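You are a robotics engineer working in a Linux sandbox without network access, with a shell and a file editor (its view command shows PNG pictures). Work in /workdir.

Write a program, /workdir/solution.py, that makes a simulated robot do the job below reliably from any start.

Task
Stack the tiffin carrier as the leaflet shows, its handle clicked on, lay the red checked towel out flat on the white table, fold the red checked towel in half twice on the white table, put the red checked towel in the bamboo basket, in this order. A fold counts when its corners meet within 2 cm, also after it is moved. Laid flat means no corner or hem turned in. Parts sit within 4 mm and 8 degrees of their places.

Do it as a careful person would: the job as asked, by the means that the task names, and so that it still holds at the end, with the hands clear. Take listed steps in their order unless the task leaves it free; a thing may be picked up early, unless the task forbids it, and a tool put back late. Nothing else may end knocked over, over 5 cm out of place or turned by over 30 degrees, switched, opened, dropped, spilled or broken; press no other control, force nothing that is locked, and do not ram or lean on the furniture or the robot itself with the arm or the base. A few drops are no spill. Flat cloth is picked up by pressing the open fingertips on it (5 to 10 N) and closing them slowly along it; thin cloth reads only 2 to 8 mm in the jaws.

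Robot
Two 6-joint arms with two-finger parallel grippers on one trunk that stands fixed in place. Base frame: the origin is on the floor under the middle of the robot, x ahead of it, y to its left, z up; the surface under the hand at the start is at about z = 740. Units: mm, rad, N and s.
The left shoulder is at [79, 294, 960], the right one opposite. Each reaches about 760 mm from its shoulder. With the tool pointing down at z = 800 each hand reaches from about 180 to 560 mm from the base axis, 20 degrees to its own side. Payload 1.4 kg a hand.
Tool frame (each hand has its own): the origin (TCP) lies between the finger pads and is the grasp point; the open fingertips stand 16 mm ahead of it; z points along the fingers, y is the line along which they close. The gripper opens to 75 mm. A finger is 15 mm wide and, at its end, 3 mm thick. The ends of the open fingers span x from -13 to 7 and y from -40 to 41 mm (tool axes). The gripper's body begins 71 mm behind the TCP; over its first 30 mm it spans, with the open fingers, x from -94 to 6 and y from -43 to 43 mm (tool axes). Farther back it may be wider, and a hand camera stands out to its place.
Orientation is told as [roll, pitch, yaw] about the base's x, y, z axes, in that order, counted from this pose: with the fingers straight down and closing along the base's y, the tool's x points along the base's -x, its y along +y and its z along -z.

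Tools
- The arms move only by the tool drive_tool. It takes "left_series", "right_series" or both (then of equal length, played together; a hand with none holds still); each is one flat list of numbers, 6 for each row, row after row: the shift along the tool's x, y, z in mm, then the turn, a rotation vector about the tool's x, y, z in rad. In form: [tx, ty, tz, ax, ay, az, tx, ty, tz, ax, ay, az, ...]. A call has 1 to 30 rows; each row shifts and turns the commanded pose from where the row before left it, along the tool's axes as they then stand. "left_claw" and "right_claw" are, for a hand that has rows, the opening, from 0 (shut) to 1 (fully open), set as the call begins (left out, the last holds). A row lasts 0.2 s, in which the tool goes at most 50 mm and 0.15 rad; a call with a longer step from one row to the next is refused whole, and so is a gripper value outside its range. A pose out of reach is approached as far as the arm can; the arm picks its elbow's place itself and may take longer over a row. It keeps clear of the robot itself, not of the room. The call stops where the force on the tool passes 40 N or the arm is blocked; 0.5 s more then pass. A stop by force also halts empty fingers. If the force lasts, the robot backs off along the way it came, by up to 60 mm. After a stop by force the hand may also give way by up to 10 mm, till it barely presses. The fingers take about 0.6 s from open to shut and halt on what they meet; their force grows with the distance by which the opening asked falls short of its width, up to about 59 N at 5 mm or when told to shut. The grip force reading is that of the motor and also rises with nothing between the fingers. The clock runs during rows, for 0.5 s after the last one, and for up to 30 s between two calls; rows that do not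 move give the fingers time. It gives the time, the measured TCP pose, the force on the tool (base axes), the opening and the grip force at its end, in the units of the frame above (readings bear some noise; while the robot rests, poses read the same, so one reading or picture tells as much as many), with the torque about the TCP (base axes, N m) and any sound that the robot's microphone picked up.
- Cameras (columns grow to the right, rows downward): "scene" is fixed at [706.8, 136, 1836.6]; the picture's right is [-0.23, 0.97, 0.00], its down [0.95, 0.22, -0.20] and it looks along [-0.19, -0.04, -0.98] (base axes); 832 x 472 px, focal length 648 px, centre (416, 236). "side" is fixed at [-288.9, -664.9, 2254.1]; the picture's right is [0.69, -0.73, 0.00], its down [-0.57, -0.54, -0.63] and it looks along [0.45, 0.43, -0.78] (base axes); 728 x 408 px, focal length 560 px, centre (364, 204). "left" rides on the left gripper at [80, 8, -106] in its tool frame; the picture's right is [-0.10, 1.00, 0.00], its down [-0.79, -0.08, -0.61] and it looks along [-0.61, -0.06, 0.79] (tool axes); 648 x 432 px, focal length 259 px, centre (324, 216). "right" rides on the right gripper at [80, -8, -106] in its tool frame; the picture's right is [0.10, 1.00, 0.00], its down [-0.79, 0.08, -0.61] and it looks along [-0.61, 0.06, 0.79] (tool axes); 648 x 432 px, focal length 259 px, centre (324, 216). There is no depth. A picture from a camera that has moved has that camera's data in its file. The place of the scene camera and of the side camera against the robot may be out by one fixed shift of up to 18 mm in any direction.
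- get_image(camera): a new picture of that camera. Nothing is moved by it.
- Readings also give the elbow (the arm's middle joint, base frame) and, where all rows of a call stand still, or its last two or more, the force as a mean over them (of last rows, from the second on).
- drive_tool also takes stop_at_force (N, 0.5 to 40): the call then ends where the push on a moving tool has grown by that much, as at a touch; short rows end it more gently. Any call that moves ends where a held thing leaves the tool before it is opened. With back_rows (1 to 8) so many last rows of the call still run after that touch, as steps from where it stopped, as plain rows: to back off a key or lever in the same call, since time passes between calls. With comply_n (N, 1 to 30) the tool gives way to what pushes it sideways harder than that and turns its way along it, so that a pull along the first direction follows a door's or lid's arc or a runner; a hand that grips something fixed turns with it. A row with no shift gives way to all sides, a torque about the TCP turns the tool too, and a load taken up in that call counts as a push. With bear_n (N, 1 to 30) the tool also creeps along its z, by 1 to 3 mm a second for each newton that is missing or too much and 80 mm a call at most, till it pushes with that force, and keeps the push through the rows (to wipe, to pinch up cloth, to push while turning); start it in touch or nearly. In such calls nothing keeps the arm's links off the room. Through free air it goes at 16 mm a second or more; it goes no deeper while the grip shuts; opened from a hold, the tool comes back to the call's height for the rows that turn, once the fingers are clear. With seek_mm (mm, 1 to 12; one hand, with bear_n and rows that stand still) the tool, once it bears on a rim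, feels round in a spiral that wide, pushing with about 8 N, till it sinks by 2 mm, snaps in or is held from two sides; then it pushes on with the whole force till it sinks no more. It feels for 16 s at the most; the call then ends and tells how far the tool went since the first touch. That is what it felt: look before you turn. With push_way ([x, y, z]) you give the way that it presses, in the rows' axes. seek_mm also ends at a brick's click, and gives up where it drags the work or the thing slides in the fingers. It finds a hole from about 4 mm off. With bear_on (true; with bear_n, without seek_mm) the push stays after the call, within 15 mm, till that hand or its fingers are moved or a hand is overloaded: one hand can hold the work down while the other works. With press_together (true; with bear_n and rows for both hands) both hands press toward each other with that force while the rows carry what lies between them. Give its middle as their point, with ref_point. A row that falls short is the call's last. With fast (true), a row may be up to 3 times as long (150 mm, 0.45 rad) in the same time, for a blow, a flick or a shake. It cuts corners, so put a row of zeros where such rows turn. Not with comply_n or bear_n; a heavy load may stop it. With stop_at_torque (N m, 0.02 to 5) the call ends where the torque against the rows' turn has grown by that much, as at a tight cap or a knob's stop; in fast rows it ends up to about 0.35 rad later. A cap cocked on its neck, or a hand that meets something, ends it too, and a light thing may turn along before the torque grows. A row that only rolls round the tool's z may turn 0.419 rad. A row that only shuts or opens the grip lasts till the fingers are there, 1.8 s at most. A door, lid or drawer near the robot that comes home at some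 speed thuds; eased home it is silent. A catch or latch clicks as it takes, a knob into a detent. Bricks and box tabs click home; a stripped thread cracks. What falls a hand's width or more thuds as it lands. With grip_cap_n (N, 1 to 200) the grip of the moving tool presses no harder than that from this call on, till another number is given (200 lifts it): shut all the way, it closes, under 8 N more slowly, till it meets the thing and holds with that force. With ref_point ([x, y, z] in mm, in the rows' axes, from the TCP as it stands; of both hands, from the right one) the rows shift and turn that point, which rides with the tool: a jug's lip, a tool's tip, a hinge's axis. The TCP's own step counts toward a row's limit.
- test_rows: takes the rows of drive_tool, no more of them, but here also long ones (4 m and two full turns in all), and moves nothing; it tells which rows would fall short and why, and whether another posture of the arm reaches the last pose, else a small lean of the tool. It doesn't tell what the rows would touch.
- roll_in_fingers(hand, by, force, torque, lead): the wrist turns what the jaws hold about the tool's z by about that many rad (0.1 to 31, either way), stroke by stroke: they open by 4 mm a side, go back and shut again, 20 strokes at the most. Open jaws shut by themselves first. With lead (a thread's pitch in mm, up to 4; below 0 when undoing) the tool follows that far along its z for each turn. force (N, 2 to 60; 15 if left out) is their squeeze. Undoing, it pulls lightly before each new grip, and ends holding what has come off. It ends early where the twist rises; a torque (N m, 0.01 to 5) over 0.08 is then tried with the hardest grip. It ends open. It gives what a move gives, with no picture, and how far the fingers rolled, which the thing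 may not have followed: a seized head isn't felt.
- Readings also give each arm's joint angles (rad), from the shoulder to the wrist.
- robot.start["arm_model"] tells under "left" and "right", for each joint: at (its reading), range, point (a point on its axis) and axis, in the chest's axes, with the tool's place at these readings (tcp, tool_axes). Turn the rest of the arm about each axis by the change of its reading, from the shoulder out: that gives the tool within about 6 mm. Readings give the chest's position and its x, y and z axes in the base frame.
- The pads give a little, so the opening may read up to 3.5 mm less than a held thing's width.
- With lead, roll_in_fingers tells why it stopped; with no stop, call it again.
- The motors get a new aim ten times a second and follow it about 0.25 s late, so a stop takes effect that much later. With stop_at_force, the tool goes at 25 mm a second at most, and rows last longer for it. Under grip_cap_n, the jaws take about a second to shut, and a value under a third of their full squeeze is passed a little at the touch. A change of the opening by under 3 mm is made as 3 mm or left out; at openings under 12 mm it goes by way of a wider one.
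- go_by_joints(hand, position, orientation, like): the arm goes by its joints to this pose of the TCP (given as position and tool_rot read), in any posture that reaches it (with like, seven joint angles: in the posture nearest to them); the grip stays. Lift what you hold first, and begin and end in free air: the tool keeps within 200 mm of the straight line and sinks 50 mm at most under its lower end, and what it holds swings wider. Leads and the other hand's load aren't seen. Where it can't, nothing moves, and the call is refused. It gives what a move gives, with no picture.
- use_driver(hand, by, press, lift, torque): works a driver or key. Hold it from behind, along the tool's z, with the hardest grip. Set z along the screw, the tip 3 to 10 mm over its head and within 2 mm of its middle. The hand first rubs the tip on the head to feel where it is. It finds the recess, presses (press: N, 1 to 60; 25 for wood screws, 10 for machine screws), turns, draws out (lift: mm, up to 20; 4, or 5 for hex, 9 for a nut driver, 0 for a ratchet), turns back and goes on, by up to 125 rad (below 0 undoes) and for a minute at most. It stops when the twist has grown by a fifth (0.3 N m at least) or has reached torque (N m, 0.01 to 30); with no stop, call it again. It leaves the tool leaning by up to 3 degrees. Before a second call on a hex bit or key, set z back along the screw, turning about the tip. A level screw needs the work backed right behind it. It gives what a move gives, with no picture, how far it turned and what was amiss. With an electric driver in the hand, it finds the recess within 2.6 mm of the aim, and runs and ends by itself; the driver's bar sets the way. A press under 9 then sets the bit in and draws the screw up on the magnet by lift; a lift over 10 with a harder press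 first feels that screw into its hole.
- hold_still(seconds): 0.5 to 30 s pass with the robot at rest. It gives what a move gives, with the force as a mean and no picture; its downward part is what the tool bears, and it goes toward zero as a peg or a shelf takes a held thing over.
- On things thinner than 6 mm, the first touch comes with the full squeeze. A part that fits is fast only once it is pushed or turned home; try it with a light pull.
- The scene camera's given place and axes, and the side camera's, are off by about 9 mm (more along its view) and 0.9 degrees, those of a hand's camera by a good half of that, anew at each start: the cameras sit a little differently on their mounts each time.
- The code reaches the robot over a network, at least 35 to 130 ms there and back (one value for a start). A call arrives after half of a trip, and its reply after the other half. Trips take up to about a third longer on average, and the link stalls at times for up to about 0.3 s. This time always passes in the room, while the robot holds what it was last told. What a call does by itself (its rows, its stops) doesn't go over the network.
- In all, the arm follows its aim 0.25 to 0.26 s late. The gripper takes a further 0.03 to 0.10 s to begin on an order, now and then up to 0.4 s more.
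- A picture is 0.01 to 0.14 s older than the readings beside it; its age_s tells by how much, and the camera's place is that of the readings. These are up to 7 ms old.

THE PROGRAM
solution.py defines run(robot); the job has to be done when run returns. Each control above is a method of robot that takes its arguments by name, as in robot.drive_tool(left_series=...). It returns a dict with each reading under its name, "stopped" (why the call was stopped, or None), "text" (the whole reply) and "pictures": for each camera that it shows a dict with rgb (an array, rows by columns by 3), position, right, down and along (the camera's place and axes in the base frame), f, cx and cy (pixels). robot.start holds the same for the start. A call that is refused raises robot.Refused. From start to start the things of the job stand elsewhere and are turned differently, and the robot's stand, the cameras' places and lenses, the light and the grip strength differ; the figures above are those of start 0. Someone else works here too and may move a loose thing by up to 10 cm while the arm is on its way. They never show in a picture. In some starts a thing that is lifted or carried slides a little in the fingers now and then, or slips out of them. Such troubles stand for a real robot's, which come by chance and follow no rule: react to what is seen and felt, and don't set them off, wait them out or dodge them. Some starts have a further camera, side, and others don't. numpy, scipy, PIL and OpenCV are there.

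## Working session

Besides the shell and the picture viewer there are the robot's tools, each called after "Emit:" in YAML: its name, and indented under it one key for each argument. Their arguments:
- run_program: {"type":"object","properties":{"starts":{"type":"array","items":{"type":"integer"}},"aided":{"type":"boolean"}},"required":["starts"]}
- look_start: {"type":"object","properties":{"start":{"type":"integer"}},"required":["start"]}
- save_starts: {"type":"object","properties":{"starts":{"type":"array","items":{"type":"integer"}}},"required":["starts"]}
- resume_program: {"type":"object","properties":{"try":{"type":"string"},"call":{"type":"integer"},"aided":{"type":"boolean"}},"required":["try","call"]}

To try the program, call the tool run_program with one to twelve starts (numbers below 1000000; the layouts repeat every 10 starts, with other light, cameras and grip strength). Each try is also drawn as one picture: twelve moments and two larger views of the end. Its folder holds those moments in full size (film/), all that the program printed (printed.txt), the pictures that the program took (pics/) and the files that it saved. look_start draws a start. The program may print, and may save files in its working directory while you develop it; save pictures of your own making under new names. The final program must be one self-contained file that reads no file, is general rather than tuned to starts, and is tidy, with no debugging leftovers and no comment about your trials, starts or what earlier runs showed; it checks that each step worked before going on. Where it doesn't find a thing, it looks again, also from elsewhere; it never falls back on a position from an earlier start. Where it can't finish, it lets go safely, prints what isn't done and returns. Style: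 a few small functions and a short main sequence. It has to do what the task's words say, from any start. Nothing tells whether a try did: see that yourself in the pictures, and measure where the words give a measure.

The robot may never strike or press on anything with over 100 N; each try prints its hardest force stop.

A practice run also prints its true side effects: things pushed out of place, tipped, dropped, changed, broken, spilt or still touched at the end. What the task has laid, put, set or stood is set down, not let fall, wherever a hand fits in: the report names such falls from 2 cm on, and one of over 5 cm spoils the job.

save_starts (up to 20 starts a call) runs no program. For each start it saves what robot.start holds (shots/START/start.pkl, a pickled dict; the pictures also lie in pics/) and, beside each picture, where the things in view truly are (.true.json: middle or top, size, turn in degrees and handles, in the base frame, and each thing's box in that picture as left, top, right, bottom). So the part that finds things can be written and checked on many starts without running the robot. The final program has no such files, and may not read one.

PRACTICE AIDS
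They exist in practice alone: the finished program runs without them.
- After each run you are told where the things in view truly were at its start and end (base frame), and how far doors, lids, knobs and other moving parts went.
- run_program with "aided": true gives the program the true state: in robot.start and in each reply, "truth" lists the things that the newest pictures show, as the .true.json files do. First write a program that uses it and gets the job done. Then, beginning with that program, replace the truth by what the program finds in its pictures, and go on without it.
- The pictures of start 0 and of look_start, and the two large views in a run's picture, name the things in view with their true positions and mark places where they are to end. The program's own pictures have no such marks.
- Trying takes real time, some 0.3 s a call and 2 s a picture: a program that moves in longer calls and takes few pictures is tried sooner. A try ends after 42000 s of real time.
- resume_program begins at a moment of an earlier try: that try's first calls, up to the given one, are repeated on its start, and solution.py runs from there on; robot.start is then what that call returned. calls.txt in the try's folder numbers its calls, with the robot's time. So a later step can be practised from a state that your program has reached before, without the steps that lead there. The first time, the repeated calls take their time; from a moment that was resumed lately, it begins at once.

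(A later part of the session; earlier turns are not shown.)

```bash
cd /workdir; cat src/80_towel*
```

```text
# ---------------------------------------------------------------- laying the towel flat

TRUE_CORNER = 0.5       # the least quality of a corner that is trusted


def find_towel(scene):
    """Search the free part of the table with the right hand's camera."""
    park(scene, scene.rig.left)
    for depth, aside in ((170, -60), (170, -300), (330, -150), (20, -150), (300, 120)):
        try:
            return see_towel(scene, scene.rig.right, scene.spot(depth, aside))
        except Trouble:
            continue
    raise Trouble("the towel is not in sight")


def trail(scene, arm):
    """Let the towel hang from one hand and lay it out behind the hand; its lowest corner comes to lie in the open."""
    way = ((0, 420), (150, 420), (-250, 25), (-330, 12)) if arm is scene.rig.right else ((0, 420), (-170, 400), (110, 15))
    stations = [{arm: carrying(arm, scene.spot(140, aside), height, -0.4 * arm.side)} for aside, height in way]
    carry(scene, [lifted(scene, 400 if fingertips(arm)[1] > scene.frame[1, 3] - 150 else 200), *stations[:2]], still=2)
    carry(scene, stations[2:])


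def spread(scene, yaw):
    """Lift the towel with both hands, part them until it holds them back, and lay it on the table."""
    def part(by):
        carry(scene, [{arm: shift(0, arm.side * by / 2, 0) @ arm.pose for arm in scene.rig.arms}], pace=8)
        return by

    carry(scene, [lifted(scene, 100), abreast(scene, max(span(scene), 215), yaw, 150, 350)], still=2)
    asked = span(scene)
    while asked < min(span(scene) + 35, 480):
        asked += part(24)
    taut = max(span(scene) - 10, 210)
    note('span', taut)
    part(taut - asked)
    station = functools.partial(abreast, scene, taut, yaw, slant=np.interp(taut, (320, 360), (0, 0.22)))
    lay_over_edge(scene, station, min(345, 690 - taut), np.clip(taut + 50, 315, 335), 10)


def can_take(scene, arm, spot, other, along_hem=True):
    """Whether a hand can pinch at a spot while the other hand is at another place."""
    reaches = np.linspace(arm.base[:2], spot.place, 30), np.linspace(scene.rig.other(arm).base[:2], other, 30)
    return cdist(*reaches).min() > 215 and pinching(scene, arm, spot, other - spot.place if along_hem else None, PINCH + 5) is not None


def first_holds(outline):
    """Where to begin with a crumpled towel: on the hems that leave a true corner, as far as they lie straight, or at any corner."""
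    for corner in outline.corners():
        index = outline.index(corner.place)
        for steps in (55, -55, 45, -45, 35, -35) if corner.quality > TRUE_CORNER else ():
            leg = outline.stretch(*sorted((index, index + steps + 14 * np.sign(steps))))
            normal = left_of(unit(leg[-1] - leg[0]))
            if np.ptp(leg @ normal) < 9:
                yield Spot(outline.stretch(index + steps, index + steps + 1)[0], normal[None], 0.0)
        yield corner


def corners_near(scene, arm, place):
    corners = see_towel(scene, arm, place, looks=1).corners()
    if not corners:
        raise Trouble("no corner of the towel is in sight")
    return corners


def unfold(scene, outline):
    """Find two neighbouring corners of the crumpled towel and spread it by them.

    Held anywhere, the towel hangs with a corner lowest, and held by its hem, with a far one. Held by that hem
    and that corner, it hangs with a neighbour of that corner lowest.
    """
    left, right = scene.rig.arms
    untried = (spot for spot in first_holds(outline) if all(norm(spot.place - place) > 8 for place in scene.holds))
    spot = next((spot for spot in untried if pinching(scene, right, spot, width=PINCH + 5) is not None), None)
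    if spot is None:
        scene.holds.clear()
        raise Trouble("the towel is out of reach")
    scene.holds.append(spot.place)
    for _ in range(3):
        pinch(scene, right, spot)
        trail(scene, right)
        held = fingertips(right)
        spot = max(corners_near(scene, left, scene.spot(140, 20)), key=lambda spot: norm(spot.place - held))
        if norm(spot.place - held) > 290 and can_take(scene, left, spot, held, along_hem=False):
            break
        let_lie(scene, [right])
        park(scene, left)
    else:
        return
    pinch(scene, left, spot)
    spread(scene, 0.9)
    let_lie(scene, [right])
    held = fingertips(left)
    spot = min(corners_near(scene, right, scene.spot(100, -70)), key=lambda spot: spot.place[0] - 30 * spot.quality)
    if 235 < norm(spot.place - held) < 370 and can_take(scene, right, spot, held):
        pinch(scene, right, spot, held - spot.place)
        spread(scene, 1.1)
    let_lie(scene, scene.holding)


def hem_ends(scene, outline):
    """The best two ends of a long straight hem that the hands can take, the left one first; None if there are none."""
    pairs = []
    for start, end in itertools.permutations(outline.corners(), 2):
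        first, last = outline.index(start.place), outline.index(end.place)
        hem, way = outline.stretch(first, first + (last - first) % len(outline.points) + 1), end.place - start.place
        if max(start.quality, end.quality) > TRUE_CORNER and 245 < norm(way) < 380 and abs((hem - start.place) @ left_of(unit(way))).max() < 28:
            pairs.append((start.quality + end.quality - 0.3 * unit(way)[1], (start, end) if way[1] < 0 else (end, start)))
    return next((pair for _, pair in sorted(pairs, key=lambda item: -item[0])
                 if all(can_take(scene, arm, spot, other.place) for arm, spot, other in zip(scene.rig.arms, pair, pair[::-1]))), None)


def take_hem(scene, ends):
    pinch(scene, scene.rig.right, ends[1], ends[0].place - ends[1].place)
    pinch(scene, scene.rig.left, ends[0], ends[1].place - ends[0].place)


def smooth_out(scene, box):
    """Take the last creases out of the open towel.

    It is lifted by its near hem, set down far out and drawn in until that hem hangs over the table's edge. Then it
    is slid back onto the table by its far corners.
    """
    arms = scene.rig.arms
    take_hem(scene, box.corners[:2])
    station, hang = functools.partial(abreast, scene, span(scene), 1.4), span(scene) - 22
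    carry(scene, [lifted(scene, 80), station(150, hang + 40), station(350, hang + 25)], still=2)
    carry(scene, [station(270, hang - 45), station(90, 110), station(overhang(scene, station, -30, 30), 30)], pace=18)
    let_lie(scene, arms)
    starts = [spot.place + 16 * spot.normals.sum(0) for spot in closer_corners(scene, find_towel(scene).box().corners[2:])]
    apart = norm(starts[0] - starts[1]) + 6
    drag(scene, starts, [scene.spot(apart + 34, aside) for aside in (140, 140 - apart)])


def closer_corners(scene, corners):
    """Corners that lie left and right in turn, each as the hand on its side sees it from nearby."""
    for arm, spot in zip(itertools.cycle(scene.rig.arms), corners):
        park(scene, scene.rig.other(arm))
        yield look_closer(scene, arm, spot)


def is_square(box, least, unequal, stray):
    note('box', box.middle, box.sizes, box.stray, [spot.quality for spot in box.corners])
    return box.sizes.min() > least and np.ptp(box.sizes) < unequal and box.stray < stray


def lies_open(box):
    """Whether the towel is roughly square, with the whole of its near hem in the open."""
    left, right = box.corners[:2]
    return is_square(box, 240, 70, 70) and min(left.quality, right.quality) > (0.2 if norm(left.place - right.place) > 315 else TRUE_CORNER)


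def lies_flat(scene):
    """Whether the towel is a clean square with its four corners in the open; each is ironed and looked at from nearby."""
    scene.towel = box = find_towel(scene).box()
    keep_state(scene)  # DEBUG
    if not is_square(box, 15.4 * STRIPE, 15, 22):
        return False
    for arm, indices in zip(scene.rig.arms, ((0, 2), (1, 3))):
        park(scene, scene.rig.other(arm))
        for index in indices:
            iron(scene, arm, look_closer(scene, arm, box.corners[index]))
            box.corners[index] = look_closer(scene, arm, box.corners[index])
            if box.corners[index].quality == 0:
                return False
    return True


def lay_flat(scene):
    """Work on the towel until it lies flat before the robot."""
    outline = find_towel(scene)
    for _ in range(8):
        unfold(scene, outline)
        outline = find_towel(scene)
        for _ in range(4):
            ends = hem_ends(scene, outline)
            if ends is None:
                break
            take_hem(scene, ends)
            spread(scene, 1.3)
            let_lie(scene, scene.rig.arms)
            outline = find_towel(scene)
            if lies_open(outline.box()):
                smooth_out(scene, outline.box())
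                if lies_flat(scene):
                    return
                outline = find_towel(scene)
    raise Trouble("the towel does not lie flat")


# ---------------------------------------------------------------- folding the towel

FOUR_LAYERS = 2.85      # the least that the jaws read with four layers of cloth in them
RIDGE_LEAN = 0.35       # how far a hand leans along the ridge that it holds, to reach the middle of the table
RIDGE_SLOPE = 0.25      # how steeply a ridge rises toward the end at which it was begun
HANG = 188.0            # how high the towel is held to hang free in quarters
GRIP_ASIDE = 8.0        # how far from its middle, toward the loose corners, the last crease is held


def corners_meet(scene, arm, place, stripes, height):
    """Whether the folded towel is a clean rectangle of so many stripes, with its top lying smooth and square."""
    outline = see_towel(scene, arm, place, height=height)
    scene.towel = box = outline.box()
    note('FOLD', box.middle, box.sizes, height, box.stray, box.sizes.min() > 100 and [100 * x for x in outline.checks(box)])
    keep_state(scene)  # DEBUG
    if not (abs(box.sizes - STRIPE * np.array(stripes) - [2.5, -0.5]).max() < 7.5 and box.stray < 25):
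        return False
    regularity, skews = outline.checks(box)
    return regularity > 0.68 and abs(skews - [0.01, 0.005]).max() < 0.036


def fold_once(scene):
    """Lift the towel by the middles of its side hems, so that it hangs in half, and lay it down."""
    left, right = scene.rig.arms
    flat = scene.towel
    for arm, corners in ((right, flat.corners[1::2]), (left, flat.corners[::2])):
        near, far = (look_closer(scene, arm, spot).place for spot in corners)
        note('hem', near, far, norm(far - near), flat.sizes[0])
        inward = -arm.side * left_of(unit(far - near))
        pinch(scene, arm, Spot((near + far) / 2 - 1.5 * unit(far - near), inward[None], 0.0), inward)
    station = functools.partial(abreast, scene, span(scene), 1.3)
    carry(scene, [lifted(scene, 60), station(170, flat.sizes[0] / 2 + 23)])
    lay_over_edge(scene, station, flat.sizes[0] / 2 + 23, flat.sizes[0] / 2 + 13, 8)
    let_lie(scene, scene.rig.arms)
    park(scene, left)
    if not corners_meet(scene, right, scene.spot(115, 0), (8, 16), 4):
        raise Trouble("the corners of the first fold do not meet")


def raise_ridge(scene, arm, strip):
    """Raise a ridge across the middle of the strip, and hold it at its own middle.

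    Only next to the crease does the lower layer come up too, so the ridge is begun there.
    """
    def at(ahead, height):
        return touching(strip.middle + [ahead, 0.5] @ strip.axes, height + level(scene, arm), bearing(strip.axes[0]), RIDGE_LEAN)

    places = np.linspace(strip.sizes[0] / 2 - 16, 0, 4)
    gather(scene, arm, at(places[0], 5), 62, 9.5, thickness=2.6)
    for here, there, height in zip(places, places[1:], (14, 14, 18)):
        arm.move(at(here, 36), pace=10)
        for deeper in (0, 4):
            arm.grip(26, 1)
            arm.move(at(there, height - deeper), pace=10, within=2.5)
            arm.grip(0, 1)
            note('walk', arm.opening, arm.look().n)
            if arm.opening > FOUR_LAYERS:
                break
        else:
            raise Trouble("the fingers do not catch both layers of the towel")


def holds_middle(scene, arm, strip):
    """Whether the strip's two ends lie equally far from the hand that holds its ridge."""
    outline = Outline([arm.look()], scene.edge, 4)
    ahead, aside = strip.axes @ (outline.points[~outline.cut_off] - fingertips(arm)).T
    ends = aside[abs(ahead) < 6] - 1.5
    note('ends', ends.max(initial=0) + ends.min(initial=0))
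    return abs(ends.max(initial=0) + ends.min(initial=0)) < 17


def fold_again(scene):
    """Lift the strip by a ridge across its middle, so that it hangs in half, and lay it down between the two arms."""
    (left, right), strip = scene.rig.arms, scene.towel
    station, aside = functools.partial(dangling, scene, right, RIDGE_LEAN - RIDGE_SLOPE), min(50 - scene.spot(0, 0)[1], 135)
    raise_ridge(scene, right, strip)
    if not holds_middle(scene, right, strip):
        raise Trouble("the towel is not held by its middle")
    carry(scene, [station(strip.middle, HANG, bearing(strip.axes[0]))], pace=15, still=1)
    right.look()  # DEBUG
    lay_over_edge(scene, lambda depth, height: station(scene.spot(depth, aside), height, np.pi / 2), HANG, 134, 10)
    let_lie(scene, [right])
    note('LANDED')
    park(scene, right)
    place = scene.spot(80, aside)
    iron(scene, left, see_towel(scene, left, place, height=8).box().corners[1], thickness=8)
    if not corners_meet(scene, left, place, (8, 8), 8):
        raise Trouble("the corners of the second fold do not meet")


def by_crease(scene, axes, place, height):
    """A station of the left hand with its fingers in line with the last crease, or as nearly so as its wrist turns."""
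    arm = scene.rig.left
    return dangling(scene, arm, 0.0, place, height, min(bearing(axes[1]), bearing(place + [0, 60] - arm.base[:2]) + 1.88))


def find_crease(scene):
    """The place on the folded towel's last crease by which it is to be held, and the towel's axes."""
    arm = scene.rig.left
    packet = see_towel(scene, arm, scene.towel.middle, distance=400, height=10).box()
    place = packet.middle + [packet.sizes[0] / 2, -GRIP_ASIDE] @ packet.axes
    travel(arm, by_crease(scene, packet.axes, place - 13 * packet.axes[0], 75)[arm], scene.around(arm), claw=0)
    outline = Outline([arm.look()], scene.edge, 10)
    ahead, aside = packet.axes @ (outline.points[~outline.cut_off] - place).T
    crease = ahead[(abs(ahead) < 35) & (abs(aside) < 50)]
    if not len(crease):
        raise Trouble("the towel is not where it was")
    note('crease', np.median(crease), len(crease), np.ptp(crease))
    return place + np.median(crease) * packet.axes[0], packet.axes


def catch_crease(scene):
    """Catch the folded towel by both faces of its raised crease; a press on it would drag its top layer along.

    Gives the place of the grip and the towel's axes.
    """
    arm = scene.rig.left
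    for inside, height in ((13, 10), (13, 9), (11, 8), (10, 6), (12, 4)):
        crease, axes = find_crease(scene)
        place = crease - inside * axes[0]
        straddle(scene, arm, by_crease(scene, axes, place, height + level(scene, arm))[arm], 46)
        arm.look()  # DEBUG
        arm.grip(20, 1)
        arm.grip(0, 1)
        note('took', arm.opening, arm.look().n)
        if arm.opening > FOUR_LAYERS - 0.2:
            return place, axes
        let_lie(scene, [arm])
    raise Trouble("the fingers do not catch the folded towel")


def lift_by_crease(scene, place, axes):
    way = (-15, 70), (-55, 135), (-90, HANG + 12)
    carry(scene, [by_crease(scene, axes, place + ahead * axes[0], height) for ahead, height in way], pace=15)
    scene.rig.left.look()  # DEBUG


def even_out(scene):
    """Lay down the towel that hangs by its last crease, and let its layers settle between the open fingers before they close again.

    Gives the place of the grip and the towel's axes.
    """
    def station(depth, height):
        return by_crease(scene, np.eye(2), scene.spot(depth, 130), height)

    arm = scene.rig.left
    lay_over_edge(scene, station, HANG + 10, 160, 10)
    arm.settle(station(160, 8.5 + level(scene, arm))[arm], 2)
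    arm.grip(12, 8)
    note('LANDED', arm.look().n)
    arm.grip(0, 1)
    note('took', arm.opening, arm.look().n)
    if arm.opening < FOUR_LAYERS - 0.2:
        raise Trouble("the fingers do not catch the folded towel")
    return fingertips(arm), np.eye(2)


# ---------------------------------------------------------------- the basket

BASKET_SIZE, BASKET_HEIGHT = 225.0, 35.0


def basket_in(scene, view, near, within):
    """The basket's pose, or None: a square of tan with the bare table around it."""
    points = grid(np.arange(100, 860, 2.0), np.arange(150, 900, 2.0), TABLE + BASKET_HEIGHT)
    on_table = apply(inv(scene.edge), points)[..., 0] > 80
    possible = on_table & (norm(points[..., :2] - near, axis=-1) < within)
    colours = np.log(view.sample(view.rgb, points) + 0.05)
    seen = colours[on_table & view.sees(points)]
    red, green, blue = np.moveaxis(colours - np.median(seen[seen[:, 2] > np.percentile(seen[:, 2], 60)], 0), -1, 0)
    towel = cv2.dilate((view.sample(redness(view), points) > 0.25).astype(np.uint8), disk(25))
    tan = np.where((green - blue > 0.16) & (red > green), 1, -1) * view.sees(points) * (towel == 0)
    x, y = 2.0 * np.mgrid[-90:91, -90:91]
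    found = []
    for yaw in np.arange(-np.pi / 4, np.pi / 4, 0.02):
        beyond = np.maximum(abs(x * np.cos(yaw) + y * np.sin(yaw)), abs(y * np.cos(yaw) - x * np.sin(yaw))) - BASKET_SIZE / 2
        border = -np.sign(beyond) * (abs(beyond) < 12)
        _, score, _, (column, row) = cv2.minMaxLoc(cv2.filter2D(tan.astype(np.float32), -1, border / abs(border).sum()) * possible)
        found.append((score, standing(points[row, column], yaw)))
    score, pose = max(found, key=lambda item: item[0])
    note('basket', score, pose)
    return pose if score > 0.3 else None


def find_basket(scene):
    for place in ((450, 550), (330, 650), (600, 450)):
        basket = basket_in(scene, look_at(scene, scene.rig.left, np.array(place), 420), place, 350)
        if basket is not None:
            return basket
    raise Trouble("the basket is not in sight")


def way_in(scene, basket):
    """Stations that lower the hanging towel before the table and draw it into the basket; edge and rim comb it straight."""
    before = max(-100, NEAREST - scene.edge[0, 3]) - scene.depth(basket[:2, 3])
    way = (before, 200), (before, 100), (-110, 85), (-20, 85), (30, 50), (72, 14)
    return [by_crease(scene, basket[:2, :2].T, apply(basket, [ahead, -GRIP_ASIDE, 0])[:2], height) for ahead, height in way]


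def put_in_basket(scene):
    """Carry the folded towel past the near side of the carrier, and lay it in the basket with the same side up."""
    arm, basket = scene.rig.left, find_basket(scene)
    lift_by_crease(scene, *catch_crease(scene))
    lift_by_crease(scene, *even_out(scene))
    near = max(scene.spot(-60, 0)[0], NEAREST)
    places = [np.array([near, scene.frame[1, 3] + aside]) for aside in (-90, 60)]
    carry(scene, [by_crease(scene, np.eye(2), place, 200) for place in places] + way_in(scene, basket)[:1], still=1)
    seen = basket_in(scene, arm.look(), basket[:2, 3], 115)
    if seen is not None and norm((seen - basket)[:2, 3]) > 25:
        basket = seen
    stations = way_in(scene, basket)
    carry(scene, stations[:1], pace=20, still=2)
    carry(scene, stations[1:], pace=19)
    arm.look()  # DEBUG
    let_lie(scene, [arm])
    if not corners_meet(scene, arm, basket[:2, 3], (8, 8), 12):
        raise Trouble("the towel's corners have come apart")
    if abs(apply(inv(find_basket(scene)), np.r_[scene.towel.middle, TABLE])).max() > (BASKET_SIZE - scene.towel.sizes.min()) / 2:
        raise Trouble("the towel does not lie in the basket")


def fetch_back(scene):
    """If the towel has come to the basket in disorder, bring it back to the free part of the table."""
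    if scene.towel is None or scene.towel.middle[1] < scene.frame[1, 3]:
        return
    arm, basket = scene.rig.left, find_basket(scene)
    packet = see_towel(scene, arm, basket[:2, 3], height=12).box()
    inside = np.clip(apply(inv(basket), np.r_[packet.middle, TABLE]) + [40, 25, 0], -45, 45)
    place = apply(basket, inside)[:2]
    gather(scene, arm, carrying(arm, place, 12 + level(scene, arm), bearing(place - arm.base[:2])), 60, 9.5)
    carry(scene, [{arm: carrying(arm, place, 380)}])
    scene.towel = None
    near = scene.spot(0, 0)[0]
    carry(scene, [{arm: carrying(arm, np.array([near, y]), 420)} for y in (place[1], scene.frame[1, 3], scene.frame[1, 3] - 150)])
    put_towel_down(scene)
```

```bash
cd /workdir; cat src/10_geometry.py src/20_model.py src/40_arm.py src/90_main.py; cat dev/debug.py
```

```text
"""Stack the tiffin carrier, then spread the towel, fold it twice and put it in the basket.

Lengths are in mm, angles in rad. A pose is a 4 x 4 matrix in the base frame.
"""
import collections
import contextlib
import copy
import functools
import itertools

import cv2
import numpy as np
from scipy.ndimage import gaussian_filter1d, map_coordinates, maximum_filter1d
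from scipy.optimize import least_squares, minimize
from scipy.spatial.distance import cdist
from scipy.spatial.transform import Rotation

TABLE = 740.0
UP = np.array([0.0, 0.0, 1.0])
DOWN = np.diag([-1.0, 1.0, -1.0, 1.0])      # the tool pointing down and closing along y
inv, norm = np.linalg.inv, np.linalg.norm


class Trouble(Exception):
    """A step did not work."""


# ---------------------------------------------------------------- geometry

def shift(*offset):
    pose = np.eye(4)
    pose[:3, 3] = np.hstack(offset)
    return pose


def turn(axis, angle):
    i, j = {"x": (1, 2), "y": (2, 0), "z": (0, 1)}[axis]
    pose = np.eye(4)
    pose[i, i] = pose[j, j] = np.cos(angle)
    pose[j, i], pose[i, j] = np.sin(angle), -np.sin(angle)
    return pose


def step_pose(step):
    """The pose that a shift and a rotation vector lead to."""
    pose = shift(step[:3])
    pose[:3, :3] = cv2.Rodrigues(np.array(step[3:], float))[0]
    return pose


def step_between(start, end):
    change = inv(start) @ end
    return np.r_[change[:3, 3], Rotation.from_matrix(change[:3, :3]).as_rotvec()]


def apply(pose, points):
    return np.asarray(points, float) @ pose[:3, :3].T + pose[:3, 3]


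def standing(xy, yaw=0.0, z=TABLE):
    return shift(xy[:2], z) @ turn("z", yaw)


def raised(pose, height):
    return shift(0, 0, height) @ pose


def bearing(vector):
    return np.arctan2(vector[1], vector[0])


def wrapped(angle, period=2 * np.pi):
    return (angle + period / 2) % period - period / 2


def unit(vectors):
    return vectors / (norm(vectors, axis=-1, keepdims=True) + 1e-9)


def circle(count):
    angles = np.arange(count) * 2 * np.pi / count
    return np.c_[np.cos(angles), np.sin(angles), np.zeros(count)]


def grid(xs, ys, z):
    return np.stack(np.meshgrid(xs, ys, [z], indexing="ij"), -1)[:, :, 0]


def disk(size):
    return cv2.getStructuringElement(cv2.MORPH_ELLIPSE, (size, size))


# ---------------------------------------------------------------- the arms' build

UPPER_ARM, FOREARM, FOREARM_BEND = 264.0, 252.24, 0.2402
JOINT_LOW = np.array([-2.58, -1.53, 0.40, -1.535, -1.535, -2.059])
JOINT_HIGH = np.array([2.58, 2.059, 3.054, 1.535, 1.535, 2.059])
TIP = np.array([5.0, 0.0, 16.0])            # the fingertips, in the tool frame

# What separates the true pose from the reading: six joint offsets, the sag of joints 2 to 5 (rad per
# N m), and the misplacements of camera and shoulder. Typical values, and how far they may be off.
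FAULTS = np.r_[np.zeros(6), 0.0007, 0.0007, 0.008, 0.005, np.zeros(6), 0, 0, 0, 0, -0.019, 0]
FAULT_SPREAD = np.r_[0.008, 0.008, 0.008, 0.04, 0.04, 0.04, 0.0002, 0.0002, 0.002, 0.002,
                     4, 3.5, 8, 0.008, 0.008, 0.008, 10, 4, 7, 0.005, 0.005, 0.003]
PLAY = np.array([0.0014, 0.0002, 0, 0, 0.0004, 0.0005])
STIFFNESS = np.array([80, 80, 80, 10, 10, 10])      # N m per rad


class Linkage:
    """The kinematics of one arm, with its faults as far as they are known."""

    def __init__(self, name):
        self.name = name
        self.side = 1 if name == "left" else -1
        self.base = np.array([60.0, 300.0 * self.side, 960.0])
        self.mount = shift(79.7, 7.4 * self.side, -106.2) @ turn("z", np.pi / 2 + 0.098 * self.side) @ turn("x", -0.6585)
        self.faults = FAULTS.copy()
        self.held, self.hold = None, np.eye(4)      # the part in the hand, and the tool's pose in its axes

    def links(self, q):
        """The frames after each joint, and last the tool's."""
        first = shift(self.base) @ turn("z", q[0])
        second = first @ shift(20, 0, 0) @ turn("y", q[1])
        third = second @ shift(0, 0, UPPER_ARM) @ turn("y", q[2] - FOREARM_BEND)
        fourth = third @ shift(0, 0, FOREARM) @ turn("y", q[3] + FOREARM_BEND - np.pi)
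        fifth = fourth @ shift(0, 0, -74) @ turn("x", q[4])
        sixth = fifth @ turn("z", q[5])
        return np.array([first, second, third, fourth, fifth, sixth, sixth @ DOWN @ shift(44, 0, 166.3)])

    def joints(self, pose):
        """The joint angles for a tool pose; an elbow angle below its range means out of reach."""
        wrist = apply(pose, [-44, 0, -166.3]) - self.base
        swing = bearing(wrist)
        m = turn("z", -swing) @ pose @ DOWN
        pitch, roll, spin = np.arctan2(m[0, 2], m[2, 2]), -np.arcsin(np.clip(m[1, 2], -1, 1)), np.arctan2(m[1, 0], m[1, 1])
        out, up = norm(wrist[:2]) + 74 * np.sin(pitch) - 20, wrist[2] + 74 * np.cos(pitch)
        bend = np.arccos(np.clip((out ** 2 + up ** 2 - UPPER_ARM ** 2 - FOREARM ** 2) / (2 * UPPER_ARM * FOREARM), -1, 1))
        shoulder = np.arctan2(out, up) - np.arctan2(FOREARM * np.sin(bend), UPPER_ARM + FOREARM * np.cos(bend))
        elbow = bend + FOREARM_BEND
        return np.array([swing, shoulder, elbow, np.pi + pitch - shoulder - elbow, roll, spin])

    def spine(self, pose):
        """Points along the middle of forearm, wrist and gripper."""
        at = self.links(self.joints(pose))[:, :3, 3]
        return np.vstack([np.linspace(at[2], at[3], 6), np.linspace(at[4], apply(pose, [-44, 0, -80]), 3)])

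    def weight_torques(self, q):
        frames = self.links(q)
        at = frames[:, :3, 3]
        centres = np.array([*(at[1:4] + at[2:5]) / 2, at[4] - 60 * frames[4, :3, 2], (frames[6] @ inv(self.hold))[:3, 3]])
        weights = np.outer([12.8, 10.8, 7.8, 7.8, self.held.weight if self.held else 0], -UP)
        axes = [frames[0, :3, 1]] * 3 + [frames[3, :3, 0]]
        return np.array([np.cross(centres[j:] - at[j + 1], weights[j:]).sum(0) @ axes[j] for j in range(4)]) / 1000

    def winding(self, q, force):
        """The step of the command by which the fingertips push straight down with this force, and do not slide."""
        frames = self.links(q)
        levers = np.cross(frames[range(6), :3, [2, 1, 1, 1, 0, 2]], apply(frames[6], TIP) - frames[:6, :3, 3])[:, 2] / 1000
        return step_between(frames[6], self.links(q - force * levers / STIFFNESS)[6])

    @staticmethod
    def joint_errors(torques, faults):
        loaded_play = np.array([0, 0, 0.002, 0.003]) * np.tanh(torques / 0.05)
        return faults[:6] + np.r_[0, faults[6:10] * torques + loaded_play, 0]

    def shoulder_error(self, faults):
        return shift(self.base) @ step_pose(faults[16:]) @ shift(-self.base)

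    def true_pose(self, q, torques, faults):
        return self.shoulder_error(faults) @ self.links(q + self.joint_errors(torques, faults))[-1]

    def motor_angles(self, pose):
        """What the motors must read for the tool to be truly at this pose."""
        q = self.joints(inv(self.shoulder_error(self.faults)) @ pose)
        return q - self.joint_errors(self.weight_torques(q), self.faults)

    def unloaded_angles(self, pose):
        return self.joints(inv(self.shoulder_error(self.faults)) @ pose) - self.faults[:6]

    def leeway(self, pose):
        """How far the joints stay from their ends at this pose; below 0 it is out of reach."""
        q = self.unloaded_angles(pose)
        return min((q - JOINT_LOW).min(), (JOINT_HIGH - q).min())

    def comfortable(self, pose):
        return self.leeway(pose) > 0.1 and self.unloaded_angles(pose)[2] > 0.7

    def leaning(self, point, lean=0.0, spin=0.0, roll=0.0):
        """The tool at a point, its fingers leaning away from the shoulder."""
        away = bearing(np.asarray(point) - self.base)
        return shift(point) @ turn("z", away) @ turn("y", -lean) @ turn("x", roll) @ turn("z", spin) @ DOWN

    def easy(self, point, spin=0.0, roll=0.0, least=0.0):
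        """The most upright pose at a point that the arm reaches in comfort."""
        for lean in np.arange(least, 1.5, 0.05):
            pose = self.leaning(point, lean, spin, roll)
            if self.comfortable(pose):
                return pose
        raise Trouble(f"a place is out of the {self.name} hand's reach")

    def eased(self, pose, elbow=0.0):
        """A pose, tipped away from the shoulder by the little that may be needed to reach it with the elbow bent so far."""
        pivot = shift(pose[:3, 3]) @ turn("z", bearing(pose[:3, 3] - self.base))
        tipped = (pivot @ turn("y", -lean) @ inv(pivot) @ pose for lean in np.arange(0, 0.25, 0.04))
        return next((option for option in tipped if self.leeway(option) > 0.08 and self.unloaded_angles(option)[2] > elbow), pose)


# ---------------------------------------------------------------- moving

class Arm(Linkage):
    """One arm of the robot. All poses given to it and told by it are true ones."""

    def __init__(self, rig, name):
        super().__init__(name)
        self.rig = rig
        self.play = np.zeros(6)
        self.angles = self.joints(self.read_pose())
        self.mount[:3, 3] = apply(inv(self.read_pose()), rig.readings["pictures"][name]["position"])
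        self.boxes = np.array([[[-40, -34, -62], [10, 34, -28]],                                    # roots of the fingers
                               [[-94, -48, -130], [10, 48, -62]],                                   # gripper body
                               [[-110, -65, -280], [20, 65, -130]],                                 # wrist
                               [[0, -14, -150], [80, 14, -105]],                                    # camera stalk
                               [[66, 8 * self.side - 17, -132], [104, 8 * self.side + 17, -92]]])   # camera

    def reading(self, what):
        return self.rig.readings[f"{self.name}_{what}"]

    def read_pose(self):
        roll, pitch, yaw = self.reading("tool_rot")
        return shift(self.reading("position")) @ turn("z", yaw) @ turn("y", pitch) @ turn("x", roll) @ DOWN

    def follow(self):
        angles = self.joints(self.read_pose())
        self.play = np.clip(self.play - (angles - self.angles), -PLAY, PLAY)
        self.angles = angles

    @property
    def pose(self):
        return self.true_pose(self.angles + self.play, self.weight_torques(self.angles + self.faults[:6]), self.faults)

    @property
    def opening(self):
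        return self.reading("opening")

    def line(self, start, end, pace=40.0, count=0):
        """Poses along the straight way; a wide turn goes round the side that the wrist allows."""
        yaw = (self.joints(end) - self.joints(start))[[0, 5]].sum()
        yaw += wrapped(bearing((end @ inv(start))[:2, :2].ravel() @ [[1, 0], [0, -1], [0, 1], [1, 0]]) - yaw)
        rest = step_between(start, turn("z", -yaw) @ end)[3:]
        way = end[:3, 3] - start[:3, 3]
        count = max(count, 1 + int(norm(way) / pace), 1 + int((abs(yaw) + norm(rest)) / 0.135))
        poses = []
        for part in np.arange(1, count + 1) / count:
            pose = turn("z", yaw * part) @ start @ step_pose(np.r_[0, 0, 0, rest * part])
            pose[:3, 3] = start[:3, 3] + way * part
            poses.append(pose)
        return poses

    def sweep(self, start, end, pace=45.0):
        """Poses along the way on which all joints turn evenly."""
        error = self.shoulder_error(self.faults)
        first, last = (self.joints(inv(error) @ pose) for pose in (start, end))
        poses = [error @ self.links(q)[-1] for q in np.linspace(first, last, 9)]
        steps = np.array([step_between(a, b) for a, b in zip(poses, poses[1:])])
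        count = 1 + int(8 * max(norm(steps[:, :3], axis=1).max() / pace, norm(steps[:, 3:], axis=1).max() / 0.135))
        return [error @ self.links(q)[-1] for q in np.linspace(first, last, count + 1)[1:]]

    def through(self, poses, pace=40.0):
        return [pose for start, end in zip(poses, poses[1:]) for pose in self.line(start, end, pace)]

    def rows(self, path):
        poses = [self.read_pose()] + [self.links(self.motor_angles(pose) - self.play)[-1] for pose in path]
        return [step_between(start, end) for start, end in zip(poses, poses[1:])]

    def clearance(self, pose, obstacles):
        """The gap between forearm and hand, fingertips aside, and the obstacles or the table."""
        middles, halves = self.boxes.mean(1), np.diff(self.boxes, axis=1)[:, 0] / 2
        gaps = np.maximum(abs(apply(inv(pose), obstacles)[:, None] - middles) - halves, 0)
        lowest = apply(pose, middles)[:, 2] - halves @ abs(pose[2, :3])
        forearm = np.linspace(*self.links(self.joints(pose))[2:4, :3, 3], 7)
        return min(norm(gaps, axis=-1).min(), cdist(forearm, obstacles).min() - 35, lowest.min() - TABLE + 12)

    def run(self, path, claw=None, still=0, **options):
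        return self.rig.drive({self: path}, claw, still, **options)

    def move(self, pose, pace=40.0, within=None, **options):
        """Go straight to a pose; with `within`, correct the soft joints' error down to that many mm."""
        self.run(self.line(self.pose, pose, pace), **options)
        if within:
            self.settle(pose, within)

    def settle(self, pose, within):
        for attempt in range(8):
            error = step_between(self.pose, pose)
            if norm(error[:3]) < within and norm(error[3:]) * 100 < within:
                return
            if attempt > 4 and norm(error[:3]) > 8:
                raise Trouble(f"the {self.name} hand is blocked")
            self.run(self.line(self.pose, self.pose @ step_pose(error * (0.9 if attempt < 2 else 0.6))))

    def grip(self, opening, still=3, **options):
        return self.run([], opening, still, **options)

    def press(self, force, still=12):
        """Push straight down with this force."""
        self.run([], still=still, bear_n=force, push_way=(-self.pose[2, :3]).tolist())

    def look(self):
        picture = self.rig.robot.get_image(camera=self.name)["pictures"][self.name]
        return View(self, picture, self.opening, self.play)


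class Rig:
    """The robot with its two arms."""

    def __init__(self, robot):
        self.robot, self.readings, self.heard = robot, robot.start, ""
        self.left, self.right = self.arms = Arm(self, "left"), Arm(self, "right")

    def other(self, arm):
        return self.arms[arm is self.left]

    def reaches(self, poses):
        """Whether the robot itself would let the hands go straight to these poses."""
        series = {f"{arm.name}_series": np.ravel(arm.rows([pose])).tolist() for arm, pose in poses.items()}
        return "robot's body" not in self.robot.test_rows(**series)["text"]

    def drive(self, paths, claw=None, still=0, **options):
        """Follow paths of equal length, one for each arm named; True at a touch. `claw` is an opening in mm."""
        if any(arm.leeway(pose) < -0.03 for arm, path in paths.items() for pose in path):
            raise Trouble("a move is out of reach")
        return self.play({arm: arm.rows(path) for arm, path in paths.items()}, claw, still, **options)

    def play(self, steps, claw=None, still=0, **options):
        rows = {arm: steps[arm] + [np.zeros(6)] * still for arm in steps}
        for first in range(0, max(map(len, rows.values())), 30):
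            aims = {arm: functools.reduce(np.matmul, map(step_pose, rows[arm][first:first + 30]), arm.read_pose()) for arm in rows}
            for arm in rows:
                options[f"{arm.name}_series"] = np.ravel(rows[arm][first:first + 30]).tolist()
                if claw is not None:
                    options[f"{arm.name}_claw"] = claw / 75
            self.readings = self.robot.drive_tool(**options)
            self.heard += str(self.readings.get("heard", ""))
            for arm in self.arms:
                arm.follow()
            if self.readings["stopped"] and "stop_at_force" in options:
                return True
            if self.readings["stopped"]:
                raise Trouble(self.readings["stopped"])
            if "out of reach" in self.readings["text"] and any(norm((arm.read_pose() - aim)[:3, 3]) > 45 for arm, aim in aims.items()):
                raise Trouble("a hand has not got to its place")
        return False


def is_free(arm, path, obstacles, gap=8.0):
    return all(arm.leeway(pose) > 0.02 and arm.clearance(pose, obstacles) > gap for pose in path)


def route(arm, start, end, obstacles, load=()):
    """A way on which the hand, its fingertips and the points of its load pass above the obstacles."""
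    points = np.vstack([TIP + [0, -25, 0], TIP, TIP + [0, 25, 0], *load])

    def passes(pose):
        offsets = apply(pose, points)[:, None] - obstacles
        return not ((norm(offsets[..., :2], axis=-1) < 22) & (offsets[..., 2] < 6)).any()

    def lifted(pose, height, inward):
        if height <= pose[2, 3] and not inward:
            return pose
        return arm.eased(shift(unit((arm.base - pose[:3, 3])[:2]) * inward, max(0, height - pose[2, 3])) @ pose)

    gap = min(10, arm.clearance(start, obstacles) - 1, arm.clearance(end, obstacles) - 1)
    detours = sorted(itertools.product((0, 110, 170, 215, 250, 275), (0, 40, 90, 150), (0, 40, 90, 150)), key=sum)
    for connect, (height, first, second) in itertools.product((arm.line, arm.sweep), detours):
        up, down = lifted(start, TABLE + height, first), lifted(end, TABLE + height, second)
        if is_free(arm, (up, down), obstacles, gap):
            fine, path = (arm.line(start, up, pace) * (up is not start) + connect(up, down, pace)
                          + arm.line(down, end, pace) * (down is not end) for pace in (15, 30 if len(load) else 45))
            if is_free(arm, fine, obstacles, gap) and all(map(passes, fine[1:-2])):
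                return path
    return None


def travel(arm, pose, obstacles, claw=None, within=None):
    path = route(arm, arm.pose, pose, obstacles, apply(inv(arm.hold), arm.held.body) if arm.held else ())
    if path is None:
        raise Trouble(f"the {arm.name} hand finds no free way")
    arm.run(path, claw)
    if within:
        arm.settle(pose, within)


def rise(arm, height):
    """Go straight up to a height over the table, or as far as the arm reaches."""
    poses = (arm.eased(raised(arm.pose, lift)) for lift in np.arange(20, TABLE + height + 20 - arm.pose[2, 3], 20))
    arm.run(arm.through([arm.pose, *itertools.takewhile(lambda pose: arm.leeway(pose) > 0.03, poses)]))


# ---------------------------------------------------------------- the job

def let_go(scene, arm):
    """Put back what the hand holds, open it and lift it clear."""
    part = arm.held
    try:
        if part and arm.opening > 0.8 and (arm.pose @ inv(arm.hold))[2, 3] > part.pose[2, 3] + 5:
            if in_frame(scene, arm.pose @ inv(arm.hold)):
                lift_off_rods(arm)
            travel(arm, raised(part.pose, 60) @ arm.hold, scene.obstacles(part))
            set_down(arm, part.pose)
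    except Trouble:
        lowest = apply(arm.pose @ inv(arm.hold), part.body)[:, 2].min()
        arm.move(raised(arm.pose, TABLE - lowest), pace=10, stop_at_force=16)
    if arm.held or arm.opening < 10:
        release(arm, np.zeros(3))
    rise(arm, 240)


def put_towel_down(scene):
    """Open the hands that hold the towel; if it hangs from them, the last one lays it on the table first."""
    holding = [arm for arm in scene.rig.arms if arm in scene.holding and arm.opening > 0.4]
    last = holding[-1:] if any(arm.pose[2, 3] > TABLE + 60 for arm in holding) else []
    if scene.holding and span(scene) < 300:
        scene.rig.right.move(scene.rig.right.eased(shift(0, span(scene) - 300, 10) @ scene.rig.right.pose), pace=15)
    for arm in set(scene.holding) - set(last):
        let_lie(scene, [arm])
        park(scene, arm)
    for arm in last:
        try:
            trail(scene, arm)
        except Trouble:
            travel(arm, carrying(arm, scene.spot(250, 0), 40), scene.around(arm))
        let_lie(scene, [arm])


def persist(scene, steps, tries):
    """Do some steps in their order; after a mishap, let go and begin them again."""
    for remaining in reversed(range(tries)):
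        try:
            for step in steps:
                note('STEP', step.__name__)
                step(scene)
                scene.done.add(step)
            return
        except (Trouble, scene.rig.robot.Refused) as trouble:
            note('TROUBLE', trouble, [f.name for f in _tb.extract_tb(trouble.__traceback__)][1:])
            scene.done -= set(steps)
            for clear_up in [put_towel_down] * 2 + [functools.partial(let_go, arm=arm) for arm in scene.rig.arms]:
                with contextlib.suppress(Trouble, scene.rig.robot.Refused):
                    clear_up(scene)
            scene.holding = []
            if not remaining:
                raise


JOB = {stack_carrier: "stacking the tiffin carrier", lay_flat: "laying the towel flat", fold_once: "the first fold",
       fold_again: "the second fold", put_in_basket: "putting the towel in the basket"}


def run(robot):
    scene = Scene(Rig(robot))
    try:
        persist(scene, [survey, stack_carrier], tries=8)
        keep_state(scene)  # DEBUG
        persist(scene, [fetch_back, lay_flat, fold_once, fold_again, put_in_basket], tries=16)
        for arm in scene.rig.arms:
            park(scene, arm)
    except (Trouble, robot.Refused) as trouble:
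        print(f"Stopped: {trouble}. Not done:", ", ".join(name for step, name in JOB.items() if step not in scene.done))




# ==== development only ====
import pickle as _pk, time as _time, traceback as _tb, os as _os, re as _re
np.set_printoptions(precision=1, suppress=True, linewidth=200)
def _fmt(x):
    if isinstance(x, np.ndarray) and x.shape == (4, 4):
        R = x[:3, :3] if x[2, 2] > 0 else x[:3, :3] @ DOWN[:3, :3]
        return '<%.1f %.1f %.1f | y%.1f p%.1f r%.1f>' % (*x[:3, 3], *Rotation.from_matrix(R).as_euler('ZYX', degrees=True))
    if isinstance(x, (float, np.floating)): return '%.2f' % x
    if isinstance(x, np.ndarray): return str(np.round(x, 1).tolist()).replace(' ', '')
    if isinstance(x, (list, tuple)): return '(' + ' '.join(map(_fmt, x)) + ')'
    return str(x)
_SUM = []
def note(*a):
    if a[0] in ('FOLD', 'TROUBLE', 'ends'):
        r = _rig.robot; C = np.array(r.truth.get('red checked towel', {}).get('own_corners', np.zeros((4, 3)))); D = np.sort(cdist(C, C)[np.triu_indices(4, 1)])
        _SUM.append('F%d %s s%d %s D%d' % (a[3], _fmt(a[2].round().astype(int)), a[4], a[5] and '%d%s' % (a[5][0], _fmt(a[5][1].round().astype(int))), D[1] if a[3] == 4 else D[-1]) if a[0] == 'FOLD' else 'e%d' % a[1] if a[0] == 'ends' else '@%d %s|' % (r.n, str(a[1])[4:26] if 'corners' not in str(a[1]) else ''))
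    with open('log.txt', 'a') as f: print(*map(_fmt, a), file=f)
_T0, CAP = _time.time(), 5400
class _Spy:
    def __init__(s, robot):
        s.r = robot; s.start = robot.start; s.Refused = robot.Refused; s.n = 0; s.seen = {}; s.truth = {}; s.tell(robot.start)
    def tell(s, r):
        for t in r.get('truth', []):
            s.truth[t['name']] = t
            if not _re.search('tier|tiffin|towel|basket', t['name']): continue
            d = (t.get('centre'), t.get('yaw'), t.get('tilt')) if 'own_corners' not in t else (np.array(t['own_corners']).astype(int).tolist(), t['lies_open'], t['top_z'])
            if d[0] and s.seen.get(t['name']) != d: s.seen[t['name']] = d; note('      TRUE', t['name'], str(d).replace('.0', '').replace(' ', ''))
    def get_image(s, **k):
        r = s.r.get_image(**k); s.n += 1; s.last = r; s.tell(r); return r
    def drive_tool(s, **k):
        if _time.time() - _T0 > CAP: raise TimeoutError('time cap')
        r = s.r.drive_tool(**k); s.n += 1
        for h in ('left', 'right'):
            if h + '_series' in k:
                _rig.readings = r; a = getattr(_rig, h); a.follow()
                note('   .', s.n, h[0], 't%.0f' % r['clock'], 'n%d' % (len(k[h + '_series']) // 6), a.pose @ shift(TIP), 'F', np.array(r[h + '_contact_force']), 'op', r[h + '_opening'], *[f'{a}={b}' for a, b in k.items() if 'series' not in a and 'claw' not in a])
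        extra = {a: b for a, b in r.items() if b and not _re.match(r'(left|right)_|chest|clock|text|pictures|truth|stops so far|.*joints allow', a)}
        if extra: note('   !!', s.n, str(extra)[:330], 'out of reach' in r['text'])
        s.tell(r); return r
    def __getattr__(s, a):
        s.n += 1; return getattr(s.r, a)
_init = Rig.__init__
def _init2(self, robot):
    global _rig
    _rig = self; _init(self, robot)
Rig.__init__ = _init2
_look = Arm.look
def _look2(self):
    v = _look(self); r = self.rig.robot; v.n = r.n; _os.makedirs('v', exist_ok=True)
    P = dict(r.last['pictures'][self.name]); P['rgb'] = cv2.imencode('.png', P['rgb'])[1]
    _pk.dump((self.name, P, self.opening, self.play, self.faults, dict(r.truth, mount=self.mount)), open('v/%03d.pkl' % r.n, 'wb')); note('   look', r.n, self.name); return v
Arm.look = _look2
_cal = calibrate
def calibrate(arms, *a):
    t = _time.time(); _cal(arms, *a)
    for arm in arms: note('   cal', arm.name, np.degrees(arm.faults[:6]), arm.faults[10:13], arm.faults[16:19], '%.1fs' % (_time.time() - t), ''.join(str(len(d)) for v, d in a[0] if v.arm is arm))
_run = run
def run(robot):
    t = _time.time()
    try: _run(_Spy(robot))
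    except Exception: note(_tb.format_exc()); print(_tb.format_exc()[-24:-1])
    note('real', _time.time() - t); print(' '.join(_SUM)[-600:])
def keep_state(scene):
    r = scene.rig.robot; note('STATE', r.n)
    _pk.dump(dict(faults=[a.faults for a in scene.rig.arms], mounts=[a.mount for a in scene.rig.arms], frame=scene.frame, edge=scene.edge, n=r.n, truth=r.truth, pos=scene.rig.readings['left_position'], rpos=scene.rig.readings['right_position'], box=None if scene.towel is None else (*scene.towel[:4], [tuple(s) for s in scene.towel.corners])), open('state%d.pkl' % r.n, 'wb'))
```

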